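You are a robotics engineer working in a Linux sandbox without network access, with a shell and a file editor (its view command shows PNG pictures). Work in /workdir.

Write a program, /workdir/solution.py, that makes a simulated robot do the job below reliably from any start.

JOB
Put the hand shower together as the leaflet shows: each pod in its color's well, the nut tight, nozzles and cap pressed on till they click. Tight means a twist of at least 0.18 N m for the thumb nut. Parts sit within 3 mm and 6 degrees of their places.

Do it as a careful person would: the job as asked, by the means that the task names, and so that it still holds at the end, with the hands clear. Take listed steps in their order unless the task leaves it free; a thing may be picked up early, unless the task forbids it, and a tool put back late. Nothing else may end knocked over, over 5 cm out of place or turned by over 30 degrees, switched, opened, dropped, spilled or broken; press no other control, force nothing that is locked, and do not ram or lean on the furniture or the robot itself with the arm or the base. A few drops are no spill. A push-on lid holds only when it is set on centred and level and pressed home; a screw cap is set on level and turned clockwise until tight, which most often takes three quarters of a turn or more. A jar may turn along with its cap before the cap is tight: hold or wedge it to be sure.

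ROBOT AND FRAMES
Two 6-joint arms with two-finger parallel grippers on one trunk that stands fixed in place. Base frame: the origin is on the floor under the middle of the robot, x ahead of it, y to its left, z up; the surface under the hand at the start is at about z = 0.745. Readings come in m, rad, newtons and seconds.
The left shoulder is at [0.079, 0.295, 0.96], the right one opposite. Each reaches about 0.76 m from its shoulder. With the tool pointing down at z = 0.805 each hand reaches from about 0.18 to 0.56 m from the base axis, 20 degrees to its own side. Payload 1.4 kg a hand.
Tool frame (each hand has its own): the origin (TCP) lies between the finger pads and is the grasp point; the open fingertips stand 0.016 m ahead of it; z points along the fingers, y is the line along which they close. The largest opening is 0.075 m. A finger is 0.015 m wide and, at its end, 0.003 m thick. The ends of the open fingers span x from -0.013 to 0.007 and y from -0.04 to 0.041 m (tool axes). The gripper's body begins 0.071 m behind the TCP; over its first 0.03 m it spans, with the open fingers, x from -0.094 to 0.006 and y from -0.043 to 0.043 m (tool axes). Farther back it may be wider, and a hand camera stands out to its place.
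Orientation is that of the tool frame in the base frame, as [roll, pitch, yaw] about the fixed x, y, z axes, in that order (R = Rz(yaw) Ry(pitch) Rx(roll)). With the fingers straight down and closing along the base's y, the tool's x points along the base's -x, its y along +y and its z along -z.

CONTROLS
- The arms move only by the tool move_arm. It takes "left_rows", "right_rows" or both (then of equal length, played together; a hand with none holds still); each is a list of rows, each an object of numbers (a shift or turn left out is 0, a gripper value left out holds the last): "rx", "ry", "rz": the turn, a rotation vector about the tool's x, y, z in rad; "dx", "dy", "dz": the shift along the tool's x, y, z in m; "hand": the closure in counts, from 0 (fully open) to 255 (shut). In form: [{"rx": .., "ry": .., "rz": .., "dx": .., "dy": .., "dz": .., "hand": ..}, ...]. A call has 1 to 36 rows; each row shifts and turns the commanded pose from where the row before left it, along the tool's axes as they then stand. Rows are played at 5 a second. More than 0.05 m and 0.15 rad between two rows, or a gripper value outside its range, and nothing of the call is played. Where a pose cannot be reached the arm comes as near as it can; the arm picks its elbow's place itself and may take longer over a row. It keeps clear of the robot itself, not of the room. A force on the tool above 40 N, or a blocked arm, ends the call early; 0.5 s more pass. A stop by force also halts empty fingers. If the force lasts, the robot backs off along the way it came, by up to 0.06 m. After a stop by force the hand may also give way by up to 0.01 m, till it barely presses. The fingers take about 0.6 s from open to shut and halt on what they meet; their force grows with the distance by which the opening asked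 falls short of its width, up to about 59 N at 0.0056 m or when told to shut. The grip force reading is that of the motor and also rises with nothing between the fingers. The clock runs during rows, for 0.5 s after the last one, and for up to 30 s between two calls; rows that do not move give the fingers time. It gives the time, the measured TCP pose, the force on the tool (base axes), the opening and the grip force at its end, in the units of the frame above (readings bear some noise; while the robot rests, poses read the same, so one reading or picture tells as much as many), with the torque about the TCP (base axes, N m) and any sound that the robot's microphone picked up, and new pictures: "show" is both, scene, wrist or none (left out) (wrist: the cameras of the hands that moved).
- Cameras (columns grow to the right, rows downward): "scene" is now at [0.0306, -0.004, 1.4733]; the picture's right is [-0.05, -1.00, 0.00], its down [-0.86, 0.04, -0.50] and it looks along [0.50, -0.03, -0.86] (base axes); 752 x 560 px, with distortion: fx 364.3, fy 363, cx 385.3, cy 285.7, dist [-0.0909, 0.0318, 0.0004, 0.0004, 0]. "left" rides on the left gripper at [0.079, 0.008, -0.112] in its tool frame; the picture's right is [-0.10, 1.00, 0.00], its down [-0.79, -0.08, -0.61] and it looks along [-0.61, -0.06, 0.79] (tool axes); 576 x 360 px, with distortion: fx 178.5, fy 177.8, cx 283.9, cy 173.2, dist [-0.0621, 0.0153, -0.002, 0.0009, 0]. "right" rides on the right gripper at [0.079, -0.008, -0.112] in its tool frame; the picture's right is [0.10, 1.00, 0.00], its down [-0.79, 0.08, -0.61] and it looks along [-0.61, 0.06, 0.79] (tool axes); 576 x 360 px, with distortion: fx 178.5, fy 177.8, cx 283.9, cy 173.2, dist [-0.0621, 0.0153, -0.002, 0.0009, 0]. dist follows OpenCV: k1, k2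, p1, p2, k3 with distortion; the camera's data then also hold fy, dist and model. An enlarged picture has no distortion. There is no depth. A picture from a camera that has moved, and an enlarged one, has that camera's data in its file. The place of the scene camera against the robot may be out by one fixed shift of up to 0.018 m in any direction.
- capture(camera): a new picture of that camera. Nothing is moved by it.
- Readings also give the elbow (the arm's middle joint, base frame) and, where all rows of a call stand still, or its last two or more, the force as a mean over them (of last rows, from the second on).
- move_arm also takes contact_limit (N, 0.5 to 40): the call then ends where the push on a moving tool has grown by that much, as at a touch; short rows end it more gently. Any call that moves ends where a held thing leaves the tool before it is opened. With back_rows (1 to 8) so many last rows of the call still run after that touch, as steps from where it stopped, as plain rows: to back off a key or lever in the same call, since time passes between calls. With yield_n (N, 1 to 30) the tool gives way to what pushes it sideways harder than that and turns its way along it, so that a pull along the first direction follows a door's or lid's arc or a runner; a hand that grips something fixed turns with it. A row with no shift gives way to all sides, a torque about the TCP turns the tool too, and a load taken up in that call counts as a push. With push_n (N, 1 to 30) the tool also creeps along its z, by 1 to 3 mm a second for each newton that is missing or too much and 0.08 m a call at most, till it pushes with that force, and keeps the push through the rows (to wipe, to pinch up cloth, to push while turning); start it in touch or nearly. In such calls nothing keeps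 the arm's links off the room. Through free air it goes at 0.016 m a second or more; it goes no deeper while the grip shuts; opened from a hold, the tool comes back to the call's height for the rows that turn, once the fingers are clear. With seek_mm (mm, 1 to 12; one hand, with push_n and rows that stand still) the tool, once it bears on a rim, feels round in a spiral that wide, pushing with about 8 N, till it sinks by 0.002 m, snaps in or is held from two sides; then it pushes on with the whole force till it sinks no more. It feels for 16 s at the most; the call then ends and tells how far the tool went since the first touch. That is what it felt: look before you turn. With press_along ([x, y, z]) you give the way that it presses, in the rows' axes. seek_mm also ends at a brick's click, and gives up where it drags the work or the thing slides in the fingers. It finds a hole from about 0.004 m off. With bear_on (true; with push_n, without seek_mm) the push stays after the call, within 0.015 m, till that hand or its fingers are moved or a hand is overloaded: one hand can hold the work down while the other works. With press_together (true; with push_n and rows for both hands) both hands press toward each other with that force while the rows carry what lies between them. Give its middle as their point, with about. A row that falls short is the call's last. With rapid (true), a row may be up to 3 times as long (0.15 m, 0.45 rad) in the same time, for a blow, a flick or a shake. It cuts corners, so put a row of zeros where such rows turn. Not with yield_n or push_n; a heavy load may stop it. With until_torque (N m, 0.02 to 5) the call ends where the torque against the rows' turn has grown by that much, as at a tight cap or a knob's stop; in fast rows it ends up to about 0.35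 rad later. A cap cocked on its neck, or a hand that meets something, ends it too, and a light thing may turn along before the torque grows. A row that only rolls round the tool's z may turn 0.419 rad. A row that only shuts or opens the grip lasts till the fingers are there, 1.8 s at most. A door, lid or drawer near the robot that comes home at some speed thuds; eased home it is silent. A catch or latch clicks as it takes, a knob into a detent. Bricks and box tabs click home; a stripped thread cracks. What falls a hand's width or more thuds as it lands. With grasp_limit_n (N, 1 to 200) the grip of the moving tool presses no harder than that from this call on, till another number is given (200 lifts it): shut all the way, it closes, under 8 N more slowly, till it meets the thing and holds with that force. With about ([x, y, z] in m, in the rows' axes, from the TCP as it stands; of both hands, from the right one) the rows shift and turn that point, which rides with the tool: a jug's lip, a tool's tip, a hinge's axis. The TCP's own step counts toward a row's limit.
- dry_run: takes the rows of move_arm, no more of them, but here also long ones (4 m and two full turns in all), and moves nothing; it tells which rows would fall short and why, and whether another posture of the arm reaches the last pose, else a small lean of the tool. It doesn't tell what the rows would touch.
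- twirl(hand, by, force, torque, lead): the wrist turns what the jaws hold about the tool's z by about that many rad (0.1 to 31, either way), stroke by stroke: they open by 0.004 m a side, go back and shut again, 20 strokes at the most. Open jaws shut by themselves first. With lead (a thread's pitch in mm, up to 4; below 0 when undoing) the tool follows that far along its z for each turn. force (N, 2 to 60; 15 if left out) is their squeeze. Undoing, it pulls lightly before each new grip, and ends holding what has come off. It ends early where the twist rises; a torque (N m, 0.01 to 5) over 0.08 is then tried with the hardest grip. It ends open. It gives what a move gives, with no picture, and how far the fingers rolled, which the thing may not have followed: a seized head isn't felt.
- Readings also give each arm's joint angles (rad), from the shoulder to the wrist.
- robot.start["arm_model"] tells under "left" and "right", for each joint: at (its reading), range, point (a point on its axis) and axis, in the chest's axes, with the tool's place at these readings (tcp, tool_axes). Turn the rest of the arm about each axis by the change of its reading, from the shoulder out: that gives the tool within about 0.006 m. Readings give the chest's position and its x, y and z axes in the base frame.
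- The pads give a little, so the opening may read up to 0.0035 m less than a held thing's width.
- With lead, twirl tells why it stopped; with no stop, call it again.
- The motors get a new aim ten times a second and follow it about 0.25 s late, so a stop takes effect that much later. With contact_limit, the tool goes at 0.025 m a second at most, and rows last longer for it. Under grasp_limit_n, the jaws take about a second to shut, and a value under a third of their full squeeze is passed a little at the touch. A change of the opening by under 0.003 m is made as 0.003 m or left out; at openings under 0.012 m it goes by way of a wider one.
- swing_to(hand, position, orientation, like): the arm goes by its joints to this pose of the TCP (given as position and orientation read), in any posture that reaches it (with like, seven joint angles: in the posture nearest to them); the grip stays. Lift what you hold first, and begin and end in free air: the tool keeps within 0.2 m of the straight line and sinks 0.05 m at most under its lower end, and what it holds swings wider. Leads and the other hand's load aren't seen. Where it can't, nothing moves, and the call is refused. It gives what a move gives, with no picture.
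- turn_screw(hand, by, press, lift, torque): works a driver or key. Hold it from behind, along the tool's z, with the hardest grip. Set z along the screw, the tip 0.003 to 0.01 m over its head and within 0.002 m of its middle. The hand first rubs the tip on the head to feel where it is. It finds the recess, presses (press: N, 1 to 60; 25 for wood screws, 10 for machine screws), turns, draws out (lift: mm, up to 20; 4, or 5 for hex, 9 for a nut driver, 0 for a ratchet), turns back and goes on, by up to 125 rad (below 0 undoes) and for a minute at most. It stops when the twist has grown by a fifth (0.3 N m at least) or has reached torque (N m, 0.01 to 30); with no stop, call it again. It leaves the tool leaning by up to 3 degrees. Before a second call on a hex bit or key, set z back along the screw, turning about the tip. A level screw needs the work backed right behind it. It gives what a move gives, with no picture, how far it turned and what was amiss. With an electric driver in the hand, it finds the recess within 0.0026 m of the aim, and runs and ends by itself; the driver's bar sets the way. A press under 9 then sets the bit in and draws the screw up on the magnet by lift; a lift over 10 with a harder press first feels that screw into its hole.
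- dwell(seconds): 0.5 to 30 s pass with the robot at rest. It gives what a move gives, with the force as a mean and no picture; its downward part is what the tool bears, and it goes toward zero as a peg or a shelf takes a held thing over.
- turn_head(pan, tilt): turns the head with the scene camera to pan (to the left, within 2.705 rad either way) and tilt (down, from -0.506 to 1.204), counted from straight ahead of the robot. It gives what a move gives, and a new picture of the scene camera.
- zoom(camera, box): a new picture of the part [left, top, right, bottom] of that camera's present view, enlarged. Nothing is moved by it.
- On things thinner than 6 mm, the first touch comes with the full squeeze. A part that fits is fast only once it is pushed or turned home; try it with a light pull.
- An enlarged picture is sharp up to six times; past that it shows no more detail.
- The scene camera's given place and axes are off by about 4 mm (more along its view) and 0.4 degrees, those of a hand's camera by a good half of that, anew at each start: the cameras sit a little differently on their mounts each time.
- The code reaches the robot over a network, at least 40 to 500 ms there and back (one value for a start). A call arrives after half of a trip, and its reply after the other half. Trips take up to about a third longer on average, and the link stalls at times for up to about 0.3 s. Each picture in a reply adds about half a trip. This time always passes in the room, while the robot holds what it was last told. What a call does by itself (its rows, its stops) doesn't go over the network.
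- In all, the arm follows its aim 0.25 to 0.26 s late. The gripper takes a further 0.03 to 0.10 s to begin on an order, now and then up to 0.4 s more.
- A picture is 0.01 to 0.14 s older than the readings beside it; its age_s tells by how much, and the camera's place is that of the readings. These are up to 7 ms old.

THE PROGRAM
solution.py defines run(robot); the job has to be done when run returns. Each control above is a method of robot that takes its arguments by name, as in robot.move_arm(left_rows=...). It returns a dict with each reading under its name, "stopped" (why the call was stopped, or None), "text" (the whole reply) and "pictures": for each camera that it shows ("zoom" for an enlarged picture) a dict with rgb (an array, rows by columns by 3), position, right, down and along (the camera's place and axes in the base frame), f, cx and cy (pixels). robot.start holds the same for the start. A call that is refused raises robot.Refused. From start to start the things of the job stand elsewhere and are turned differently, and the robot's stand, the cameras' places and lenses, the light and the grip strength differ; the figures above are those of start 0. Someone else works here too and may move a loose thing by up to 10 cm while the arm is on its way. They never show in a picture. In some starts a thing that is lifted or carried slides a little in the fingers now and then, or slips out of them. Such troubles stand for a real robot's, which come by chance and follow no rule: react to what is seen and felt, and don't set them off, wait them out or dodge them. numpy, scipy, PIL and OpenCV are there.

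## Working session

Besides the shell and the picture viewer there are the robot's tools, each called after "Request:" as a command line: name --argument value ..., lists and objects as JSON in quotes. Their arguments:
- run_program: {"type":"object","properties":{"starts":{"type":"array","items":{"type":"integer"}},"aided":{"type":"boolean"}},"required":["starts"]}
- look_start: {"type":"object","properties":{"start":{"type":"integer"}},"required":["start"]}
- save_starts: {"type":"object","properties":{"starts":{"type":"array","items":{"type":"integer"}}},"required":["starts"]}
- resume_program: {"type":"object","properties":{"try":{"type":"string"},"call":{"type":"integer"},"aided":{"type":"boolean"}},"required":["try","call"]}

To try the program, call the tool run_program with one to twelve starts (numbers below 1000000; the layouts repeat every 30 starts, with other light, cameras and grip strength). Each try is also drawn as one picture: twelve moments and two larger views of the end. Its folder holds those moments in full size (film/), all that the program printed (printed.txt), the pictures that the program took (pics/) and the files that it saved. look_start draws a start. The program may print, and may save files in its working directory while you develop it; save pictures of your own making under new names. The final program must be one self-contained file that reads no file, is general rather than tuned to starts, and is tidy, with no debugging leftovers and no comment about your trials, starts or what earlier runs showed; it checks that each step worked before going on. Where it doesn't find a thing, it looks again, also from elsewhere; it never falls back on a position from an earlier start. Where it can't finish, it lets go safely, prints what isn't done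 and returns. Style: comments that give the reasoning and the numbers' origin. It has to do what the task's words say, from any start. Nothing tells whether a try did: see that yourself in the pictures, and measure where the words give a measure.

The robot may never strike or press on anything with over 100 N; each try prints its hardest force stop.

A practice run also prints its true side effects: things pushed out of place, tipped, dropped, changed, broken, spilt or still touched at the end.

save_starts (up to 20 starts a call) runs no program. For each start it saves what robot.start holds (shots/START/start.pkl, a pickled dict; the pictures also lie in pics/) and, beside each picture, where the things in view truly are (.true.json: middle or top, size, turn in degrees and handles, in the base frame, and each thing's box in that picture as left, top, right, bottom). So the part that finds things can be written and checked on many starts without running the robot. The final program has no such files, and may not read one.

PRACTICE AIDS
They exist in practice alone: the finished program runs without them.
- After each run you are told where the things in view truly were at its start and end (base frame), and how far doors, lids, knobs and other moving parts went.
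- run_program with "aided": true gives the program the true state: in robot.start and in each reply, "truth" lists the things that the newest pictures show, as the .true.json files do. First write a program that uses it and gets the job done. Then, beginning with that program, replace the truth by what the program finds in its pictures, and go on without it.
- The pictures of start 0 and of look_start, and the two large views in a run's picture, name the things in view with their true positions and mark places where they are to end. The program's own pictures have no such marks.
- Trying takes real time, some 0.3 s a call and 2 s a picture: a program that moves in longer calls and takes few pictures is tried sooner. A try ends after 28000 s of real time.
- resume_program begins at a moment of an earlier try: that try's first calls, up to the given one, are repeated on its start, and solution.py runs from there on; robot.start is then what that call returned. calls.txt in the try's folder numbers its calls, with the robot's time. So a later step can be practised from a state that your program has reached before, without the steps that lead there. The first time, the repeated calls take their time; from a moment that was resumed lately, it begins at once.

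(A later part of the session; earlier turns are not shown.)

Request:
run_program --starts '[132,115,118,110,119,112]'

```text
start 132: the program ran to its end; ended at 1298 s after 604 calls; force stops 0; side effects: none; picture: runs/024_start132/film.png
truly, at the start (base frame, m): hand shower body middle [0.555, -0.039, 0.783], turned -84.0 degrees; white filter pod middle [0.558, 0.336, 0.758], turned 62.0 degrees; black filter pod middle [0.472, 0.403, 0.758], turned -104.0 degrees; orange filter pod middle [0.437, 0.154, 0.758], turned 84.0 degrees; spacer ring middle [0.569, 0.222, 0.754], turned -131.0 degrees; spreader plate middle [0.795, 0.325, 0.754], turned -20.0 degrees; rotor middle [0.421, 0.294, 0.752], turned -99.0 degrees; face plate middle [0.623, -0.37, 0.76], turned -25.0 degrees; spray nozzle middle [0.423, 0.093, 0.754], turned 58.0 degrees; spray nozzle middle [0.405, -0.08, 0.754], turned -147.0 degrees; spray nozzle middle [0.741, -0.045, 0.754], turned 11.0 degrees; spray nozzle middle [0.4, -0.03, 0.754], turned -21.0 degrees; thumb nut middle [0.525, -0.208, 0.754], turned -100.0 degrees; center cap middle [0.588, -0.241, 0.752], turned -79.0 degrees; glass shade middle [0.47, -0.645, 0.775], turned -73.0 degrees
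truly, at the end (base frame, m): hand shower body middle [0.437, -0.005, 0.783], turned -71.0 degrees; black filter pod middle [0.392, 0.084, 0.764], turned -164.0 degrees; orange filter pod middle [0.408, 0.038, 0.764], turned -51.0 degrees; spacer ring middle [0.413, 0.066, 0.771], turned 156.0 degrees; spreader plate middle [0.413, 0.065, 0.786], turned -55.0 degrees; rotor middle [0.413, 0.065, 0.787], turned -121.0 degrees; face plate middle [0.413, 0.066, 0.796], turned 22.0 degrees; spray nozzle middle [0.426, 0.033, 0.802], turned -34.0 degrees; spray nozzle middle [0.38, 0.053, 0.802], turned -10.0 degrees; spray nozzle middle [0.772, -0.035, 0.754], turned 9.0 degrees; spray nozzle middle [0.4, 0.098, 0.802], turned 39.0 degrees; thumb nut middle [0.413, 0.066, 0.82], turned -131.0 degrees; center cap middle [0.588, -0.241, 0.752], turned -79.0 degrees; glass shade middle [0.47, -0.645, 0.775], turned -73.0 degrees
Trouble: the white pod is not where it was.
Trouble: the nozzle cannot be set down as it is held.
Trouble: the nozzle is not where it was.
Trouble: there is no way to move the nozzle.
Trouble: there is no way to move the nozzle.
Trouble: there is no way to move the nozzle.
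Trouble: there is no way to move the nozzle.
Trouble: there is no way to move the nozzle.
Not done: nozzle, cap

start 115: the program ran to its end; ended at 1493 s after 753 calls; force stops 1, the hardest at 40 N; side effects: none; picture: runs/024_start115/film.png
truly, at the start (base frame, m): hand shower body middle [0.546, 0.057, 0.783], turned -76.0 degrees; white filter pod middle [0.378, 0.326, 0.758], turned 95.0 degrees; black filter pod middle [0.546, -0.123, 0.758], turned 70.0 degrees; orange filter pod middle [0.387, 0.015, 0.758], turned -170.0 degrees; spacer ring middle [0.629, 0.311, 0.754], turned 57.0 degrees; spreader plate middle [0.653, 0.465, 0.754], turned -91.0 degrees; rotor middle [0.445, 0.284, 0.752], turned -177.0 degrees; face plate middle [0.752, -0.257, 0.76], turned -116.0 degrees; spray nozzle middle [0.385, 0.243, 0.754], turned 83.0 degrees; spray nozzle middle [0.461, -0.231, 0.754], turned 171.0 degrees; spray nozzle middle [0.404, 0.159, 0.754], turned -171.0 degrees; spray nozzle middle [0.368, -0.271, 0.754], turned -34.0 degrees; thumb nut middle [0.508, -0.24, 0.754], turned -92.0 degrees; center cap middle [0.412, -0.092, 0.752], turned 7.0 degrees; glass shade middle [0.42, -0.595, 0.775], turned -73.0 degrees; glass shade middle [0.595, -0.535, 0.775], turned -90.0 degrees
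truly, at the end (base frame, m): hand shower body middle [0.341, -0.029, 0.783], turned -107.0 degrees; white filter pod middle [0.389, 0.034, 0.764], turned 44.0 degrees; black filter pod middle [0.356, 0.07, 0.764], turned -7.0 degrees; orange filter pod middle [0.343, 0.024, 0.764], turned -85.0 degrees; spacer ring middle [0.363, 0.043, 0.771], turned -78.0 degrees; spreader plate middle [0.363, 0.042, 0.786], turned -159.0 degrees; face plate middle [0.363, 0.043, 0.796], turned -107.0 degrees; spray nozzle middle [0.385, 0.243, 0.754], turned 83.0 degrees; spray nozzle middle [0.461, -0.231, 0.754], turned 171.0 degrees; spray nozzle middle [0.409, 0.164, 0.756], turned -100.0 degrees; spray nozzle middle [0.368, -0.271, 0.754], turned -34.0 degrees; thumb nut middle [0.362, 0.043, 0.82], turned -76.0 degrees; center cap middle [0.412, -0.092, 0.752], turned 7.0 degrees; glass shade middle [0.42, -0.595, 0.775], turned -73.0 degrees
Trouble: the black pod has shifted in the fingers.
Trouble: the black pod has shifted in the fingers.
Trouble: stopped in row 5 (right hand): the force on the tool passed its limit at 40 N (the readings are from after the stop); the commanded pose is now the measured one.
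Trouble: the black pod cannot be set down as it is held.
Trouble: stopped in row 7 (right hand): the held thing left the tool; the commanded pose is now the measured one.
Trouble: the nozzle does not go home.
Trouble: the nozzle is not where it was.
Trouble: the nozzle is not where it was.
Trouble: the nozzle is not where it was.
Trouble: the nozzle is not where it was.
Trouble: the nozzle is not where it was.
Not done: nozzle, nozzle, nozzle, nozzle, cap

start 118: the program ran to its end; ended at 1410 s after 654 calls; force stops 0; side effects: none; picture: runs/024_start118/film.png
truly, at the start (base frame, m): hand shower body middle [0.595, -0.135, 0.783], turned 71.0 degrees; white filter pod middle [0.455, 0.194, 0.758], turned 132.0 degrees; black filter pod middle [0.553, 0.231, 0.758], turned -41.0 degrees; orange filter pod middle [0.694, 0.078, 0.758], turned -72.0 degrees; spacer ring middle [0.579, 0.134, 0.754], turned -5.0 degrees; spreader plate middle [0.746, 0.263, 0.754], turned 158.0 degrees; rotor middle [0.489, 0.308, 0.752], turned -61.0 degrees; face plate middle [0.659, -0.468, 0.76], turned -98.0 degrees; spray nozzle middle [0.455, -0.286, 0.754], turned -129.0 degrees; spray nozzle middle [0.475, 0.054, 0.754], turned 8.0 degrees; spray nozzle middle [0.501, -0.471, 0.754], turned -179.0 degrees; spray nozzle middle [0.428, -0.349, 0.754], turned -82.0 degrees; thumb nut middle [0.368, -0.332, 0.754], turned 16.0 degrees; center cap middle [0.457, -0.174, 0.752], turned 104.0 degrees; glass shade middle [0.42, -0.745, 0.775], turned -73.0 degrees
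truly, at the end (base frame, m): hand shower body middle [0.389, 0.022, 0.783], turned 78.0 degrees; white filter pod middle [0.347, -0.045, 0.764], turned 130.0 degrees; spacer ring middle [0.373, -0.051, 0.771], turned -80.0 degrees; spreader plate middle [0.374, -0.051, 0.786], turned 35.0 degrees; rotor middle [0.375, -0.052, 0.787], turned 160.0 degrees; face plate middle [0.373, -0.051, 0.796], turned -15.0 degrees; spray nozzle middle [0.365, -0.085, 0.802], turned -55.0 degrees; spray nozzle middle [0.339, -0.043, 0.802], turned -54.0 degrees; spray nozzle middle [0.382, -0.018, 0.802], turned -120.0 degrees; spray nozzle middle [0.407, -0.06, 0.801], turned -39.0 degrees; thumb nut middle [0.373, -0.051, 0.82], turned 46.0 degrees; center cap middle [0.373, -0.051, 0.831], turned 135.0 degrees; glass shade middle [0.42, -0.745, 0.775], turned -73.0 degrees
Trouble: the nozzle cannot be set down as it is held.
Trouble: the nozzle cannot be set down as it is held.
Trouble: the nozzle cannot be set down as it is held.
The hand shower is assembled.

start 110: the program ran to its end; ended at 1595 s after 856 calls; force stops 0; side effects: none; picture: runs/024_start110/film.png
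truly, at the start (base frame, m): hand shower body middle [0.551, 0.004, 0.783], turned -88.0 degrees; white filter pod middle [0.438, -0.074, 0.758], turned 80.0 degrees; black filter pod middle [0.432, 0.387, 0.758], turned 129.0 degrees; orange filter pod middle [0.401, 0.091, 0.758], turned -61.0 degrees; spacer ring middle [0.624, 0.267, 0.754], turned -16.0 degrees; spreader plate middle [0.537, 0.421, 0.754], turned -131.0 degrees; rotor middle [0.398, 0.232, 0.752], turned -180.0 degrees; face plate middle [0.637, -0.296, 0.76], turned -90.0 degrees; spray nozzle middle [0.425, 0.04, 0.754], turned -115.0 degrees; spray nozzle middle [0.399, -0.012, 0.754], turned 74.0 degrees; spray nozzle middle [0.546, -0.222, 0.754], turned -170.0 degrees; spray nozzle middle [0.446, -0.012, 0.754], turned -20.0 degrees; thumb nut middle [0.706, -0.078, 0.754], turned -30.0 degrees; center cap middle [0.48, -0.159, 0.752], turned 75.0 degrees; glass shade middle [0.47, -0.595, 0.775], turned -73.0 degrees; glass shade middle [0.645, -0.535, 0.775], turned -90.0 degrees
truly, at the end (base frame, m): hand shower body middle [0.408, -0.121, 0.783], turned -89.0 degrees; white filter pod middle [0.435, -0.046, 0.764], turned 79.0 degrees; black filter pod middle [0.392, -0.023, 0.764], turned 68.0 degrees; orange filter pod middle [0.393, -0.071, 0.764], turned 58.0 degrees; spacer ring middle [0.407, -0.047, 0.771], turned -19.0 degrees; spreader plate middle [0.407, -0.047, 0.786], turned -24.0 degrees; rotor middle [0.407, -0.048, 0.787], turned -101.0 degrees; face plate middle [0.407, -0.047, 0.796], turned -88.0 degrees; spray nozzle middle [0.442, -0.046, 0.802], turned 106.0 degrees; spray nozzle middle [0.406, -0.012, 0.802], turned 162.0 degrees; spray nozzle middle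 [0.372, -0.048, 0.802], turned 102.0 degrees; spray nozzle middle [0.434, 0.211, 0.754], turned -84.0 degrees; thumb nut middle [0.407, -0.046, 0.82], turned -32.0 degrees; center cap middle [0.48, -0.159, 0.752], turned 75.0 degrees; glass shade middle [0.47, -0.595, 0.775], turned -73.0 degrees
Trouble: the nozzle cannot be set down as it is held.
Trouble: no hand can take the nozzle to the body.
Trouble: no hand can take the nozzle to the body.
Trouble: no hand can take the nozzle to the body.
Trouble: no hand can take the nozzle to the body.
Trouble: no hand can take the nozzle to the body.
Trouble: no hand can take the nozzle to the body.
Not done: nozzle, cap

start 119: the program ran to its end; ended at 332 s after 182 calls; force stops 0; side effects: none; picture: runs/024_start119/film.png
truly, at the start (base frame, m): hand shower body middle [0.56, -0.093, 0.783], turned -97.0 degrees; white filter pod middle [0.746, 0.23, 0.758], turned 4.0 degrees; black filter pod middle [0.497, 0.323, 0.758], turned -44.0 degrees; orange filter pod middle [0.35, 0.169, 0.758], turned 103.0 degrees; spacer ring middle [0.522, 0.125, 0.754], turned 88.0 degrees; spreader plate middle [0.396, 0.283, 0.754], turned 147.0 degrees; rotor middle [0.409, 0.02, 0.752], turned 132.0 degrees; face plate middle [0.495, -0.339, 0.76], turned -92.0 degrees; spray nozzle middle [0.655, 0.079, 0.754], turned -68.0 degrees; spray nozzle middle [0.406, -0.232, 0.754], turned -124.0 degrees; spray nozzle middle [0.443, -0.436, 0.754], turned -5.0 degrees; spray nozzle middle [0.396, -0.324, 0.754], turned 69.0 degrees; thumb nut middle [0.337, -0.052, 0.754], turned 155.0 degrees; center cap middle [0.334, -0.206, 0.752], turned -56.0 degrees
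truly, at the end (base frame, m): hand shower body middle [0.375, -0.041, 0.783], turned -73.0 degrees; white filter pod middle [0.732, 0.23, 0.759], turned 84.0 degrees; black filter pod middle [0.497, 0.323, 0.758], turned -44.0 degrees; orange filter pod middle [0.35, 0.169, 0.758], turned 103.0 degrees; spacer ring middle [0.522, 0.125, 0.754], turned 88.0 degrees; spreader plate middle [0.396, 0.283, 0.754], turned 147.0 degrees; rotor middle [0.419, 0.159, 0.752], turned 147.0 degrees; face plate middle [0.495, -0.339, 0.76], turned -92.0 degrees; spray nozzle middle [0.655, 0.079, 0.754], turned -68.0 degrees; spray nozzle middle [0.406, -0.232, 0.754], turned -124.0 degrees; spray nozzle middle [0.443, -0.436, 0.754], turned -5.0 degrees; spray nozzle middle [0.396, -0.324, 0.754], turned 69.0 degrees; thumb nut middle [0.337, -0.052, 0.754], turned 155.0 degrees; center cap middle [0.334, -0.206, 0.752], turned -56.0 degrees; glass shade middle [0.42, -0.695, 0.775], turned -73.0 degrees
Trouble: the white pod is not where it was.
Trouble: the white pod is not where it was.
Trouble: the white pod is not where it was.
Trouble: the white pod is not where it was.
Trouble: there is no way to move the white pod.
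Trouble: the white pod is not where it was.
Not done: white pod, black pod, orange pod, spacer ring, spreader plate, rotor, face plate, thumb nut, nozzle, nozzle, nozzle, nozzle, cap, tightening the nut

start 112: the program ran to its end; ended at 1320 s after 633 calls; force stops 0; side effects: none; picture: runs/024_start112/film.png
truly, at the start (base frame, m): hand shower body middle [0.619, -0.142, 0.783], turned -93.0 degrees; white filter pod middle [0.354, -0.019, 0.758], turned 142.0 degrees; black filter pod middle [0.403, -0.405, 0.758], turned -160.0 degrees; orange filter pod middle [0.463, 0.147, 0.758], turned -59.0 degrees; spacer ring middle [0.632, 0.122, 0.754], turned 53.0 degrees; spreader plate middle [0.589, 0.298, 0.754], turned -158.0 degrees; rotor middle [0.398, 0.253, 0.752], turned -170.0 degrees; face plate middle [0.631, -0.366, 0.76], turned -90.0 degrees; spray nozzle middle [0.4, -0.296, 0.754], turned -147.0 degrees; spray nozzle middle [0.474, -0.463, 0.754], turned 109.0 degrees; spray nozzle middle [0.662, -0.459, 0.754], turned 166.0 degrees; spray nozzle middle [0.451, -0.214, 0.754], turned -11.0 degrees; thumb nut middle [0.53, -0.314, 0.754], turned 149.0 degrees; center cap middle [0.412, -0.127, 0.752], turned 9.0 degrees; glass shade middle [0.42, -0.745, 0.775], turned -73.0 degrees
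truly, at the end (base frame, m): hand shower body middle [0.347, -0.094, 0.783], turned -92.0 degrees; white filter pod middle [0.378, -0.021, 0.764], turned -158.0 degrees; black filter pod middle [0.338, 0.005, 0.764], turned -41.0 degrees; orange filter pod middle [0.336, -0.043, 0.764], turned -149.0 degrees; spacer ring middle [0.35, -0.019, 0.771], turned 37.0 degrees; rotor middle [0.351, -0.02, 0.787], turned 145.0 degrees; face plate middle [0.351, -0.02, 0.796], turned -1.0 degrees; spray nozzle middle [0.316, -0.019, 0.802], turned -147.0 degrees; spray nozzle middle [0.35, -0.055, 0.801], turned -145.0 degrees; spray nozzle middle [0.385, -0.02, 0.802], turned -134.0 degrees; spray nozzle middle [0.351, 0.015, 0.802], turned 20.0 degrees; thumb nut middle [0.35, -0.02, 0.82], turned -124.0 degrees; center cap middle [0.35, -0.02, 0.831], turned 25.0 degrees; glass shade middle [0.42, -0.745, 0.775], turned -73.0 degrees
Trouble: the nozzle cannot be set down as it is held.
The hand shower is assembled.
```

```bash
cd /workdir && cat runs/024_start119/log.txt | cut -c1-210 | sed -n '28,175p'
```

```text
 30    48    approach right body@[577.2 -15.3] [569.9 -14.6  43.7]
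 32    60     travel right to [531.3 -10.7 105.7] tcp[533.2 -10.6 107.5] F[ 0.1 -0.2  0.4] Mz 0.02 w 75.1
 34    61     calibrate q0.62 n136 [ 1.7 -1.8 -5.8  3.0 -1.1 -1.2]
 36    63     measure body q0.64 n1412 dx [ 0.1 -0.4  0.3 -0.3  1.2 -2.1 -0.8 -0.3  0.0] at [577.3 -15.7] 264.6 err [ 9.3  2.4 -2.1 -0.8 -0.3  0.0]
 37    67    move to [569.9 -15.0  43.7] tcp[569.7 -14.4  45.4] F[-2.4 -1.1 -0.6] Mz -0.05 w 22.2
 38    67    measure body q0.63 n1258 dx [ 0.3 -0.7 -0.2 -0.9  2.2 -0.1  0.1 -0.0  0.1] at [577.5 -16.4] 264.3 err [ 8.4  4.6 -2.2 -0.7 -0.3  0.1]
 39    71    inch [ 0.3 -3.7] tcp[568.0 -13.0  46.0] F[ 0.0  0.1 -0.5] Mz 0.04 w 22.2
 40    74    move to [570.4 -16.1  42.6] tcp[568.7 -14.6  43.0] F[-4.5 -2.3 -0.4] Mz 0.03 w 22.2
 41    74    measure body q0.62 n1194 dx [-0.2  0.0  0.1  0.2  0.0 -0.1  0.0  0.0 -0.0] at [577.3 -16.3] 264.4 err [ 8.6  4.7 -2.3 -0.7 -0.3  0.1]
 42    78    inch [ 1.3 -0.4] tcp[569.0 -14.2  43.3] F[-0.6 -1.0  0.4] Mz 0.01 w 22.2
 43    79    shut tcp[569.0 -14.3  43.3] F[-2.5 -1.8 -0.1] Mz -0.02 w 7.8
 44    81    move to [569.0 -14.3  88.3] tcp[560.0 -18.0  63.6] foot[566.1 -19.8  20.0] lean 3.4 F[ 1.5  1.1 -4.4] Mz 0.05 w 7.8
 45    81    feel q0.63 n1134 dx [ 0.2  0.1 -0.8 -0.1 -0.1 -0.2] grip [16.0  0.1 40.4]
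 45    81   put right T[370.0  45.0]
 46    85    travel right to [362.5  42.5  97.7] tcp[351.6  33.9  81.1] foot[357.1  35.4  38.0] lean 3.0 F[-0.5 -1.3 -3.6] Mz 0.05 w 7.8
 47    85    feel q0.60 n1137 dx [ 0.0  0.0 -0.1 -0.1 -0.1 -0.0] grip [16.1  0.1 40.3]
 48    87    move to [362.6  42.5  50.7] tcp[352.3  35.1  44.9] foot[358.0  36.6   1.9] lean 2.7 F[-1.1 -1.2  3.0] Mz -0.04 w 7.8
 49    88    move to [362.6  42.5  37.7] tcp[353.8  33.6  43.7] foot[359.7  34.8   0.7] lean 2.6 F[-6.2 -5.2  8.8] Mz -0.01 w 7.8
 52    93    move to [353.1  34.4 106.7] tcp[354.8  36.0 109.4] F[ 0.1  0.0 -0.5] Mz -0.03 w 16.6
 53    93    measure body q0.63 n1494 dx [ 0.3 -0.1  0.6 -0.5  0.4  0.4 -0.1 -0.1 -0.2] at [360.0  34.7] -70.9 err [ 8.1  5.1 -2.0 -0.8 -0.4 -0.1]
 53    93  CHECKPOINT place_body 
 53    93  assemble
 53    93   ferry white pod@[759.7 238.6]
 53    93    drag white pod@[759.7 238.6]
 53    93     approach left white pod@[759.7 238.6] [754.5 239.1  35.5]
 55   109      travel left to [711.6 242.7  64.5] tcp[709.1 242.2  67.3] F[-1.4 -0.2 -0.1] Mz -0.02 w 54.4
 57   110      measure white pod q0.85 n158 dx [-2.3 -3.9 -0.0  3.1  5.6  5.6  1.7  1.5  2.0] at [757.4 234.7] -0.0 err [11.9  3.6  3.8 -2.0  3.8  1.2]
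 58   114     move to [752.2 235.1  42.5] tcp[753.5 235.3  47.4] F[-1.8  0.3 -0.6] Mz 0.00 w 42.5
 59   114     measure white pod q0.68 n158 dx [-0.1 -0.5 -0.0  0.3  1.3 -0.1 -0.0  0.1  0.2] at [757.3 234.2] -0.0 err [12.2  4.9  3.7 -2.0  4.0  1.4]
 60   117     move to [751.2 234.6  39.2] tcp[754.4 235.6  44.8] F[-2.0  0.3  0.6] Mz 0.00 w 42.5
 61   117     measure white pod q0.67 n157 dx [-0.2  0.3 -0.0  0.2 -0.2 -0.1 -0.1  0.0 -0.0] at [757.1 234.4] -0.0 err [12.4  4.8  3.6 -2.1  4.0  1.4]
 62   120     move to [750.0 234.5  38.5] tcp[751.4 235.2  42.6] F[-0.3 -0.2  0.2] Mz -0.03 w 42.5
 63   120     measure white pod q0.68 n158 dx [-0.0 -0.1 -0.0  0.0  0.0 -0.1  0.0  0.0  0.0] at [757.1 234.4] -0.0 err [12.4  4.8  3.5 -2.0  4.0  1.4]
 65   124     dip 0.009789 [ 1.0  0.0 15.5] tcp[750.2 235.3  39.5] F[-2.1  0.5  2.0] Mz -0.04 w 0.0
 66   127     move to [670.5 242.2  39.5] tcp[656.9 244.1  15.4] F[ 4.4  0.3 -1.8] Mz -0.03 w 0.0
 68   130     move to [656.8 244.3  49.7] tcp[658.9 244.9  50.3] F[ 0.4 -0.1  0.3] Mz -0.02 w 0.0
 70   131     measure white pod q0.23 n158 dx [ -3.9 -10.7  -0.0   1.3   3.4  -2.9   0.4   0.1   0.3] at [677.4 241.2] -0.0 err [12.4  4.8  3.5 -2.0  4.0  1.4]
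 70   131    !! drag Trouble('the white pod is not where it was')
 70   131   !! ferry Trouble('the white pod is not where it was')
 70   131  !! assemble Trouble('the white pod is not where it was')
 70   131  PRINT Trouble: the white pod is not where it was.
 70   131  withdraw
 73   136   move to [659.0 244.9 119.8] tcp[660.8 244.4 119.8] F[ 0.2  0.0 -0.1] Mz -0.03 w 51.4
 73   136  survey
 81   142   find  14 spreader plate@[403.0 291.0] spacer ring@[530.6 131.5] rotor@[426.3 165.0] face plate@[ 502.7 -337.1] body@[357.8  34.5] black pod@[506.2 332.4] orange pod@[356.1 175.0] cap@[ 339.7 -202.9]
 81   142  assemble
 81   142   ferry white pod@[759.9 238.6]
 81   142    drag white pod@[759.9 238.6]
 81   142     approach left white pod@[759.9 238.6] [754.6 239.1  35.5]
 82   159      travel left to [711.8 243.2  64.5] tcp[710.2 241.7  65.0] F[ 0.2 -0.7  0.3] Mz 0.00 w 51.4
 84   160      measure white pod q0.86 n159 dx [-0.8 -0.6 -0.0  1.5  1.0  1.1 -0.0 -0.0  0.2] at [759.1 238.0] -0.0 err [13.9  5.8  4.5 -2.1  4.0  1.6]
 85   164     move to [753.9 238.5  42.5] tcp[755.1 238.0  48.5] F[-2.1  0.6  0.8] Mz 0.00 w 42.5
 86   164     measure white pod q0.75 n158 dx [-0.2 -0.4  0.0  1.0  1.6 -2.5 -0.6  0.1  0.1] at [758.9 237.6] -0.0 err [14.9  7.4  2.0 -2.7  4.1  1.7]
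 87   167     move to [752.8 238.5  38.5] tcp[755.0 237.8  41.5] F[-2.7  0.2  0.6] Mz 0.00 w 42.5
 88   167     measure white pod q0.67 n158 dx [ 0.0  0.9  0.0 -0.0 -0.8 -0.2  0.0 -0.0 -0.0] at [758.9 238.5] -0.0 err [14.8  6.6  1.8 -2.7  4.1  1.7]
 90   170     dip 0.008401 [ 1.0  0.0 15.5] tcp[754.6 237.2  39.6] F[0.5 0.2 2.1] Mz 0.01 w 0.0
 91   174     move to [674.9 244.9  39.6] tcp[659.6 246.4  15.2] F[ 4.2 -0.6 -2.6] Mz 0.02 w 0.0
 93   177     move to [659.0 245.1  49.8] tcp[660.1 244.8  48.9] F[-1.2 -0.2 -0.4] Mz -0.02 w 0.0
 95   178     measure white pod q0.20 n158 dx [ -1.0 -13.2   0.0   0.4   5.0  -1.9   0.2  -0.0   0.4] at [679.3 246.2] -0.0 err [14.8  6.6  1.8 -2.7  4.1  1.7]
 95   178    !! drag Trouble('the white pod is not where it was')
 95   178   !! ferry Trouble('the white pod is not where it was')
 95   178  !! assemble Trouble('the white pod is not where it was')
 95   178  PRINT Trouble: the white pod is not where it was.
 95   178  withdraw
 98   183   move to [660.2 244.6 119.6] tcp[661.4 244.5 120.1] F[-1.4 -0.3  0.2] Mz -0.04 w 50.7
 98   183  survey
106   190   find  14 spreader plate@[403.0 291.0] spacer ring@[530.6 131.5] rotor@[426.3 165.0] face plate@[ 502.7 -337.1] body@[357.8  34.6] black pod@[506.2 332.4] orange pod@[356.1 175.0] cap@[ 339.7 -202.9]
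106   190  assemble
106   190   ferry white pod@[758.2 237.9]
106   190    drag white pod@[758.2 237.9]
106   190     approach left white pod@[758.2 237.9] [752.9 238.4  35.5]
107   206      travel left to [710.1 242.7  64.5] tcp[710.4 240.1  65.4] F[0.1 0.7 0.1] Mz 0.00 w 50.7
109   207      measure white pod q0.86 n159 dx [ 0.0  0.3 -0.0 -0.0 -0.6  2.6  0.6 -0.1 -0.1] at [758.2 238.2] -0.0 err [14.8  6.0  4.4 -2.0  4.0  1.5]
110   210     move to [752.9 238.7  42.5] tcp[753.5 237.4  47.0] F[-2.7 -0.1  0.1] Mz 0.01 w 41.8
111   210     measure white pod q0.69 n158 dx [-0.1 -0.6  0.0  0.6  2.5 -1.9 -0.5  0.1 -0.0] at [758.0 237.6] -0.0 err [15.5  8.5  2.5 -2.5  4.1  1.5]
112   213     move to [752.4 239.0  39.5] tcp[753.7 236.0  43.0] F[-3.4 -0.7  0.4] Mz 0.00 w 41.8
113   213     measure white pod q0.74 n158 dx [ 0.0  0.5  0.0  0.0 -0.4 -0.5 -0.0  0.0  0.0] at [758.0 238.1] -0.0 err [15.5  8.0  2.1 -2.6  4.1  1.5]
115   217     dip 0.01022 [ 1.0  0.0 15.5] tcp[752.7 236.1  39.6] F[-3.8  0.3  2.4] Mz 0.04 w 0.0
116   221     move to [673.1 244.1  39.6] tcp[658.5 245.9  15.9] F[ 3.4  0.0 -3.1] Mz 0.04 w 0.0
118   223     move to [658.1 244.5  50.7] tcp[658.3 244.8  49.7] F[-0.8 -0.9  0.3] Mz -0.05 w 0.0
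120   225     measure white pod q0.21 n158 dx [ -3.4 -12.6   0.0   1.2   4.5  -2.9   0.4  -0.0   0.3] at [678.4 246.1] -0.0 err [15.5  8.0  2.1 -2.6  4.1  1.5]
120   225    !! drag Trouble('the white pod is not where it was')
120   225   !! ferry Trouble('the white pod is not where it was')
120   225  !! assemble Trouble('the white pod is not where it was')
120   225  PRINT Trouble: the white pod is not where it was.
120   225  withdraw
123   229   move to [658.4 244.3 119.9] tcp[659.4 243.9 120.5] F[ 1.0 -0.1 -0.7] Mz -0.02 w 51.4
123   229  survey
131   236   find  14 spreader plate@[403.0 291.0] spacer ring@[530.6 131.5] rotor@[426.3 165.0] face plate@[ 502.7 -337.1] body@[357.8  34.5] black pod@[506.2 332.4] orange pod@[356.1 175.0] cap@[ 339.7 -202.9]
131   236  assemble
131   236   ferry white pod@[756.0 238.0]
131   236    drag white pod@[756.0 238.0]
131   236     approach left white pod@[756.0 238.0] [751.4 238.5  36.3]
132   252      travel left to [714.5 242.3  65.3] tcp[715.3 240.6  67.5] F[-3.4 -0.4  1.1] Mz 0.04 w 51.4
134   253      measure white pod q0.86 n158 dx [ 0.2  0.8 -0.0 -0.4 -1.8  1.7  0.4 -0.3 -0.3] at [756.2 238.9] -0.0 err [15.1  6.3  3.7 -2.2  3.8  1.3]
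135   256     move to [751.6 239.3  43.3] tcp[755.0 237.7  50.9] F[2.8 0.2 0.1] Mz -0.02 w 42.5
136   256     measure white pod q0.69 n158 dx [-0.1 -0.3  0.0  0.6  1.6 -2.4 -0.6  0.1 -0.0] at [756.0 238.5] -0.0 err [15.7  7.8  1.4 -2.7  3.9  1.2]
137   260     move to [749.2 240.1  39.3] tcp[751.5 238.4  48.0] F[ 1.0 -0.6  0.2] Mz 0.01 w 42.5
138   260     measure white pod q0.72 n158 dx [ 0.1 -0.4  0.0 -0.0  0.3 -0.5 -0.1 -0.0  0.0] at [756.2 238.2] 0.0 err [15.7  8.1  0.9 -2.9  3.9  1.2]
139   262     move to [749.3 240.0  39.3] tcp[751.3 238.9  46.1] F[-6.8  1.4  0.6] Mz -0.04 w 42.5
140   262     measure white pod q0.67 n158 dx [ 0.7 -0.0  0.0 -0.3  0.1  0.0 -0.0  0.0 -0.0] at [756.9 238.1] 0.0 err [15.4  8.2  0.9 -2.9  3.9  1.2]
142   266     dip 0.01336 [ 1.0  0.0 15.5] tcp[750.0 239.6  39.8] F[-6.5  0.7  2.4] Mz 0.02 w 0.0
143   270     move to [670.4 247.8  39.8] tcp[656.5 249.4  15.5] F[ 4.5 -1.0 -0.8] Mz 0.03 w 0.0
145   272     move to [656.5 247.9  50.1] tcp[659.4 247.6  51.1] F[-1.5  0.3  0.4] Mz -0.03 w 0.0
147   273     measure white pod q0.16 n158 dx [ 5.1  0.6  0.0 -2.1 -0.2 -2.6  0.1  0.0 -0.0] at [677.3 246.3] 0.0 err [15.4  8.2  0.9 -2.9  3.9  1.2]
147   273    !! drag Trouble('the white pod is not where it was')
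147   273   !! ferry Trouble('the white pod is not where it was')
147   273  !! assemble Trouble('the white pod is not where it was')
147   273  PRINT Trouble: the white pod is not where it was.
147   273  withdraw
150   278   move to [659.8 247.1 120.2] tcp[660.5 246.4 119.8] F[ 0.5  0.3 -0.9] Mz -0.01 w 50.7
150   278  survey
158   285   find  14 spreader plate@[403.0 291.0] spacer ring@[530.6 131.5] rotor@[426.3 165.0] face plate@[ 502.7 -337.1] body@[357.8  34.5] black pod@[506.2 332.4] orange pod@[356.1 175.0] cap@[ 339.7 -202.9]
158   285  assemble
158   285   ferry white pod@[876.2  47.1]
158   285    drag white pod@[876.2  47.1]
158   285    !! drag Trouble('there is no way to move the white pod')
158   285   !! ferry Trouble('there is no way to move the white pod')
158   285  !! assemble Trouble('there is no way to move the white pod')
158   285  PRINT Trouble: there is no way to move the white pod.
158   285  withdraw
158   285  survey
165   295   find  13 spreader plate@[403.0 291.0] spacer ring@[530.6 131.5] rotor@[426.3 165.0] face plate@[ 502.7 -337.1] body@[357.8  34.5] black pod@[506.2 332.4] orange pod@[356.1 175.0] cap@[ 339.7 -202.9]
175   304   find  14 spreader plate@[400.4 292.1] spacer ring@[527.4 132.8] rotor@[423.5 166.4] face plate@[ 499.2 -334.6] body@[356.0  36.0] black pod@[503.3 333.4] orange pod@[353.5 176.3] nozzle@[ 409.9 -227
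175   304  assemble
175   304   ferry white pod@[740.6 237.2]
175   304    take left white pod@[740.6 237.2] (0.1556,0.8727,1)
175   304     approach left white pod@[740.6 237.2] [729.5 235.4  23.7]
176   320      travel left to [695.4 230.1  52.7] tcp[696.8 229.1  53.9] F[-0.7 -0.1 -0.4] Mz 0.01 w 50.7
178   321      measure white pod q0.22 n147 dx [-1.8  2.1 -0.0  4.5 -3.2 -4.4  0.9  0.2 -1.2] at [740.6 237.2] 0.0 err [15.4  8.2  0.9 -2.9  3.9  1.2]
178   321     !! approach Trouble('the white pod is not where it was')
178   321    !! take Trouble('the white pod is not where it was')
178   321   !! ferry Trouble('the white pod is not where it was')
178   321  !! assemble Trouble('the white pod is not where it was')
178   321  PRINT Trouble: the white pod is not where it was.
178   321  withdraw
181   326   move to [697.0 228.3 120.1] tcp[697.8 228.2 119.2] F[-1.6 -0.1 -1.3] Mz -0.01 w 50.7
182   332  PRINT Not done: white pod, black pod, orange pod, spacer ring, spreader plate, rotor, face plate, thumb nut, nozzle, nozzle, nozzle, nozzle, cap, tightening the nut
```

```bash
cd /workdir && grep -n "drag " runs/024_start1*/log.txt | grep -v '!!' | cut -c1-150; for s in 132 115; do echo == $s; grep -A24 " drag [a-z]" runs/024_start$s/log.txt | grep -v "survey\|withdraw\|!! [af]\|assemble\|PRINT" | cut -c1-200 | head -60; done
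```

```text
runs/024_start119/log.txt:51: 53    93    drag white pod@[759.7 238.6]
runs/024_start119/log.txt:75: 81   142    drag white pod@[759.9 238.6]
runs/024_start119/log.txt:97:106   190    drag white pod@[758.2 237.9]
runs/024_start119/log.txt:119:131   236    drag white pod@[756.0 238.0]
runs/024_start119/log.txt:143:158   285    drag white pod@[876.2  47.1]
runs/024_start132/log.txt:227:177   345    drag spreader plate@[799.8 331.9]
runs/024_start132/log.txt:663:546  1186    drag nozzle@[750.8 -41.4]
runs/024_start132/log.txt:689:576  1248    drag nozzle@[781.9 -31.0]
runs/024_start132/log.txt:699:583  1260    drag nozzle@[781.9 -30.9]
runs/024_start132/log.txt:709:590  1272    drag nozzle@[781.9 -30.9]
runs/024_start132/log.txt:719:597  1284    drag nozzle@[781.9 -30.9]
runs/024_start132/log.txt:729:604  1295    drag nozzle@[781.9 -30.9]
== 132
177   345    drag spreader plate@[799.8 331.9]
177   345     approach left spreader plate@[799.8 331.9] [751.7 329.0  14.1]
178   354      travel left to [717.9 327.6  49.1] tcp[717.2 327.3  41.6] F[-0.6 -0.7  0.2] Mz -0.04 w 17.3
180   355      measure spreader plate q0.86 n302 dx [ 1.7  1.3  0.0 -1.6 -1.4  2.9  0.3 -3.2 -0.2] at [801.5 333.2] 0.0 err [ 2.0  1.4  0.7 -1.5 -0.3  2.0]
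181   359     move to [753.3 330.3  21.1] tcp[758.3 331.5  24.7] F[0.8 0.9 0.1] Mz -0.02 w 33.3
182   359     measure spreader plate q0.83 n262 dx [ 0.1 -0.2  0.0 -0.5  0.6 -0.3 -0.1 -0.3  0.1] at [801.6 333.1] 0.0 err [ 1.5  2.0  0.5 -1.6 -0.6  2.1]
183   362     move to [750.1 329.4  18.8] tcp[754.7 332.4  27.4] F[ 2.1 -0.5  0.3] Mz 0.05 w 33.3
184   362     measure spreader plate q0.83 n271 dx [-0.4 -0.2  0.0  0.3  0.2  0.1 -0.0 -0.0  0.0] at [801.3 332.8] 0.0 err [ 1.8  2.1  0.6 -1.6 -0.6  2.1]
185   366     move to [749.2 328.3  17.1] tcp[753.8 331.4  24.2] F[-1.7  0.6  0.4] Mz 0.05 w 33.3
186   366     measure spreader plate q0.81 n282 dx [ 0.2 -0.2  0.0 -0.1  0.1  0.1 -0.0  0.0  0.0] at [801.5 332.7] 0.0 err [ 1.7  2.2  0.7 -1.6 -0.6  2.1]
187   369     move to [749.3 327.7  17.1] tcp[753.8 330.4  24.6] F[-4.8  1.4  0.5] Mz -0.01 w 33.3
188   369     measure spreader plate q0.82 n284 dx [ 0.5  0.3  0.0 -0.2 -0.1  0.1 -0.0  0.0 -0.0] at [802.0 333.0] 0.0 err [ 1.6  2.1  0.8 -1.7 -0.6  2.1]
190   373     dip 0.01328 [ 1.0  0.0 15.5] tcp[751.3 330.5  13.8] F[-5.8  0.2  4.2] Mz -0.03 w 0.0
191   377     move to [671.4 327.3  13.8] tcp[673.8 329.9  14.2] F[3.8 0.8 0.5] Mz -0.05 w 0.0
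193   380     move to [674.6 330.8  49.5] tcp[675.1 331.3  48.5] F[-2.1  0.5  0.4] Mz -0.01 w 0.0
195   381     measure spreader plate q0.88 n291 dx [ 2.4  3.0  0.0 -1.1 -1.3  0.6 -0.1 -0.0 -0.1] at [724.4 332.8] 0.0 err [ 0.5  0.8  1.4 -1.8 -0.6  2.0]
195   381    take left spreader plate@[724.4 332.8] (0.04821,0.8029,1)
195   381     approach left spreader plate@[724.4 332.8] [714.0 332.3  18.5]
196   388      travel left to [677.8 330.6  53.5] tcp[678.2 326.9  50.7] F[ 0.3 -0.8  0.1] Mz 0.01 w 33.0
198   388      measure spreader plate q0.80 n297 dx [-2.2  1.3  0.0  2.1 -1.1 -0.4  0.3 -0.0 -0.1] at [722.2 334.1] 0.0 err [ 2.6 -0.3  1.0 -1.4 -0.6  1.9]
199   392     move to [711.8 333.6  18.5] tcp[715.3 330.4  21.9] F[-0.8  0.2 -1.2] Mz 0.01 w 33.0
200   392     measure spreader plate q0.69 n283 dx [-0.0  0.4 -0.0  0.0 -1.3  0.0  0.1 -0.1 -0.0] at [722.2 334.5] 0.0 err [ 2.6 -1.6  1.0 -1.4 -0.7  1.9]
201   396     move to [709.4 336.1  16.2] tcp[712.9 334.9  19.0] F[-3.7  0.4 -0.1] Mz 0.00 w 33.0
202   396     measure spreader plate q0.68 n281 dx [ 0.1 -0.2 -0.0 -0.0  0.1 -0.1 -0.0  0.0  0.0] at [722.3 334.4] 0.0 err [ 2.5 -1.5  0.9 -1.4 -0.7  1.9]
203   398     shut tcp[712.9 335.1  19.1] F[-1.1 -0.2  0.2] Mz 0.02 w 18.2
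--
546  1186    drag nozzle@[750.8 -41.4]
546  1186     approach right nozzle@[750.8 -41.4] [743.0 -43.2  22.8]
548  1206      travel right to [687.8 -63.6  56.8] tcp[688.9 -64.7  58.1] F[-1.5 -1.6  0.9] Mz -0.02 w 29.5
550  1207      measure nozzle q0.80 n138 dx [-3.2  2.7 -0.0  3.6 -2.9  3.8  0.8 -1.2 -1.0] at [747.6 -38.7] -0.0 err [ 8.1  2.0  1.2 -0.5 -2.0  1.6]
551  1211     move to [739.8 -40.5  29.8] tcp[744.5 -38.3  41.9] F[-1.5 -2.0  0.5] Mz 0.00 w 35.5
552  1211     measure nozzle q0.81 n105 dx [ 1.8  0.5  0.0 -7.5 -2.0  0.1  0.3 -0.3  0.1] at [749.3 -38.3] -0.0 err [ 0.6 -0.1  1.3 -0.2 -2.4  1.6]
553  1214     move to [738.4 -41.6  25.8] tcp[739.4 -39.8  30.1] F[ 0.9 -0.1 -0.3] Mz 0.00 w 35.5
554  1214     measure nozzle q0.79 n116 dx [ 2.8  0.3  0.0 -2.4 -0.4 -0.2 -0.0 -0.0  0.0] at [752.1 -38.0] 0.0 err [-1.8 -0.5  1.1 -0.2 -2.4  1.7]
555  1218     move to [742.0 -41.4  25.8] tcp[744.3 -37.9  32.1] F[-1.0 -0.3  0.2] Mz -0.05 w 35.5
556  1218     measure nozzle q0.80 n119 dx [ 5.3  0.6  0.0 -3.7 -0.5 -0.1 -0.0 -0.0  0.0] at [757.3 -37.3] 0.0 err [-5.4 -1.0  1.0 -0.2 -2.5  1.7]
557  1222     move to [747.3 -41.3  25.8] tcp[743.3 -40.1  24.5] F[1.2 0.2 1.0] Mz -0.02 w 35.5
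558  1222     measure nozzle q0.71 n141 dx [ 2.8  0.7  0.0 -1.6 -0.5 -0.7 -0.0 -0.0  0.0] at [760.2 -36.6] 0.0 err [-7.1 -1.5  0.3 -0.2 -2.5  1.7]
560  1226     dip 0.004324 [ 1.0  0.0 15.5] tcp[747.3 -38.5  53.6] F[ 1.6  0.7 -1.5] Mz 0.03 w 0.0
561  1230     move to [672.2 -66.3  53.6] tcp[660.9 -72.7  22.4] F[ 4.2  3.4 -2.9] Mz 0.03 w 0.0
563  1233     move to [661.0 -73.2  57.0] tcp[665.0 -71.7  62.5] F[ 0.4 -0.1 -0.2] Mz -0.03 w 0.0
565  1234     measure nozzle q0.11 n136 dx [ 29.4   0.6  -0.0 -13.5  -0.4  -8.5   1.0  -0.1   0.3] at [685.1 -64.4] 0.0 err [-7.1 -1.5  0.3 -0.2 -2.5  1.7]
565  1234    !! drag Trouble('the nozzle is not where it was')
568  1240   move to [665.2 -71.7 134.4] tcp[669.0 -70.2 136.9] F[ 0.1  0.4 -0.4] Mz 0.00 w 45.0
576  1248   find  3 body@[416.4  67.9] cap@[ 597.0 -240.8] nozzle@[781.9 -31.0]
--
576  1248    drag nozzle@[781.9 -31.0]
576  1248    !! drag Trouble('there is no way to move the nozzle')
583  1260   find  3 body@[416.4  67.9] cap@[ 597.0 -240.8] nozzle@[781.9 -30.9]
583  1260   ferry nozzle@[781.9 -30.9]
583  1260    drag nozzle@[781.9 -30.9]
583  1260    !! drag Trouble('there is no way to move the nozzle')
590  1272   find  3 body@[416.4  67.9] cap@[ 597.0 -240.8] nozzle@[781.9 -30.9]
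590  1272   ferry nozzle@[781.9 -30.9]
590  1272    drag nozzle@[781.9 -30.9]
590  1272    !! drag Trouble('there is no way to move the nozzle')
597  1284   find  3 body@[416.4  67.9] cap@[ 597.0 -240.8] nozzle@[781.9 -30.9]
597  1284   ferry nozzle@[781.9 -30.9]
597  1284    drag nozzle@[781.9 -30.9]
597  1284    !! drag Trouble('there is no way to move the nozzle')
== 115
```

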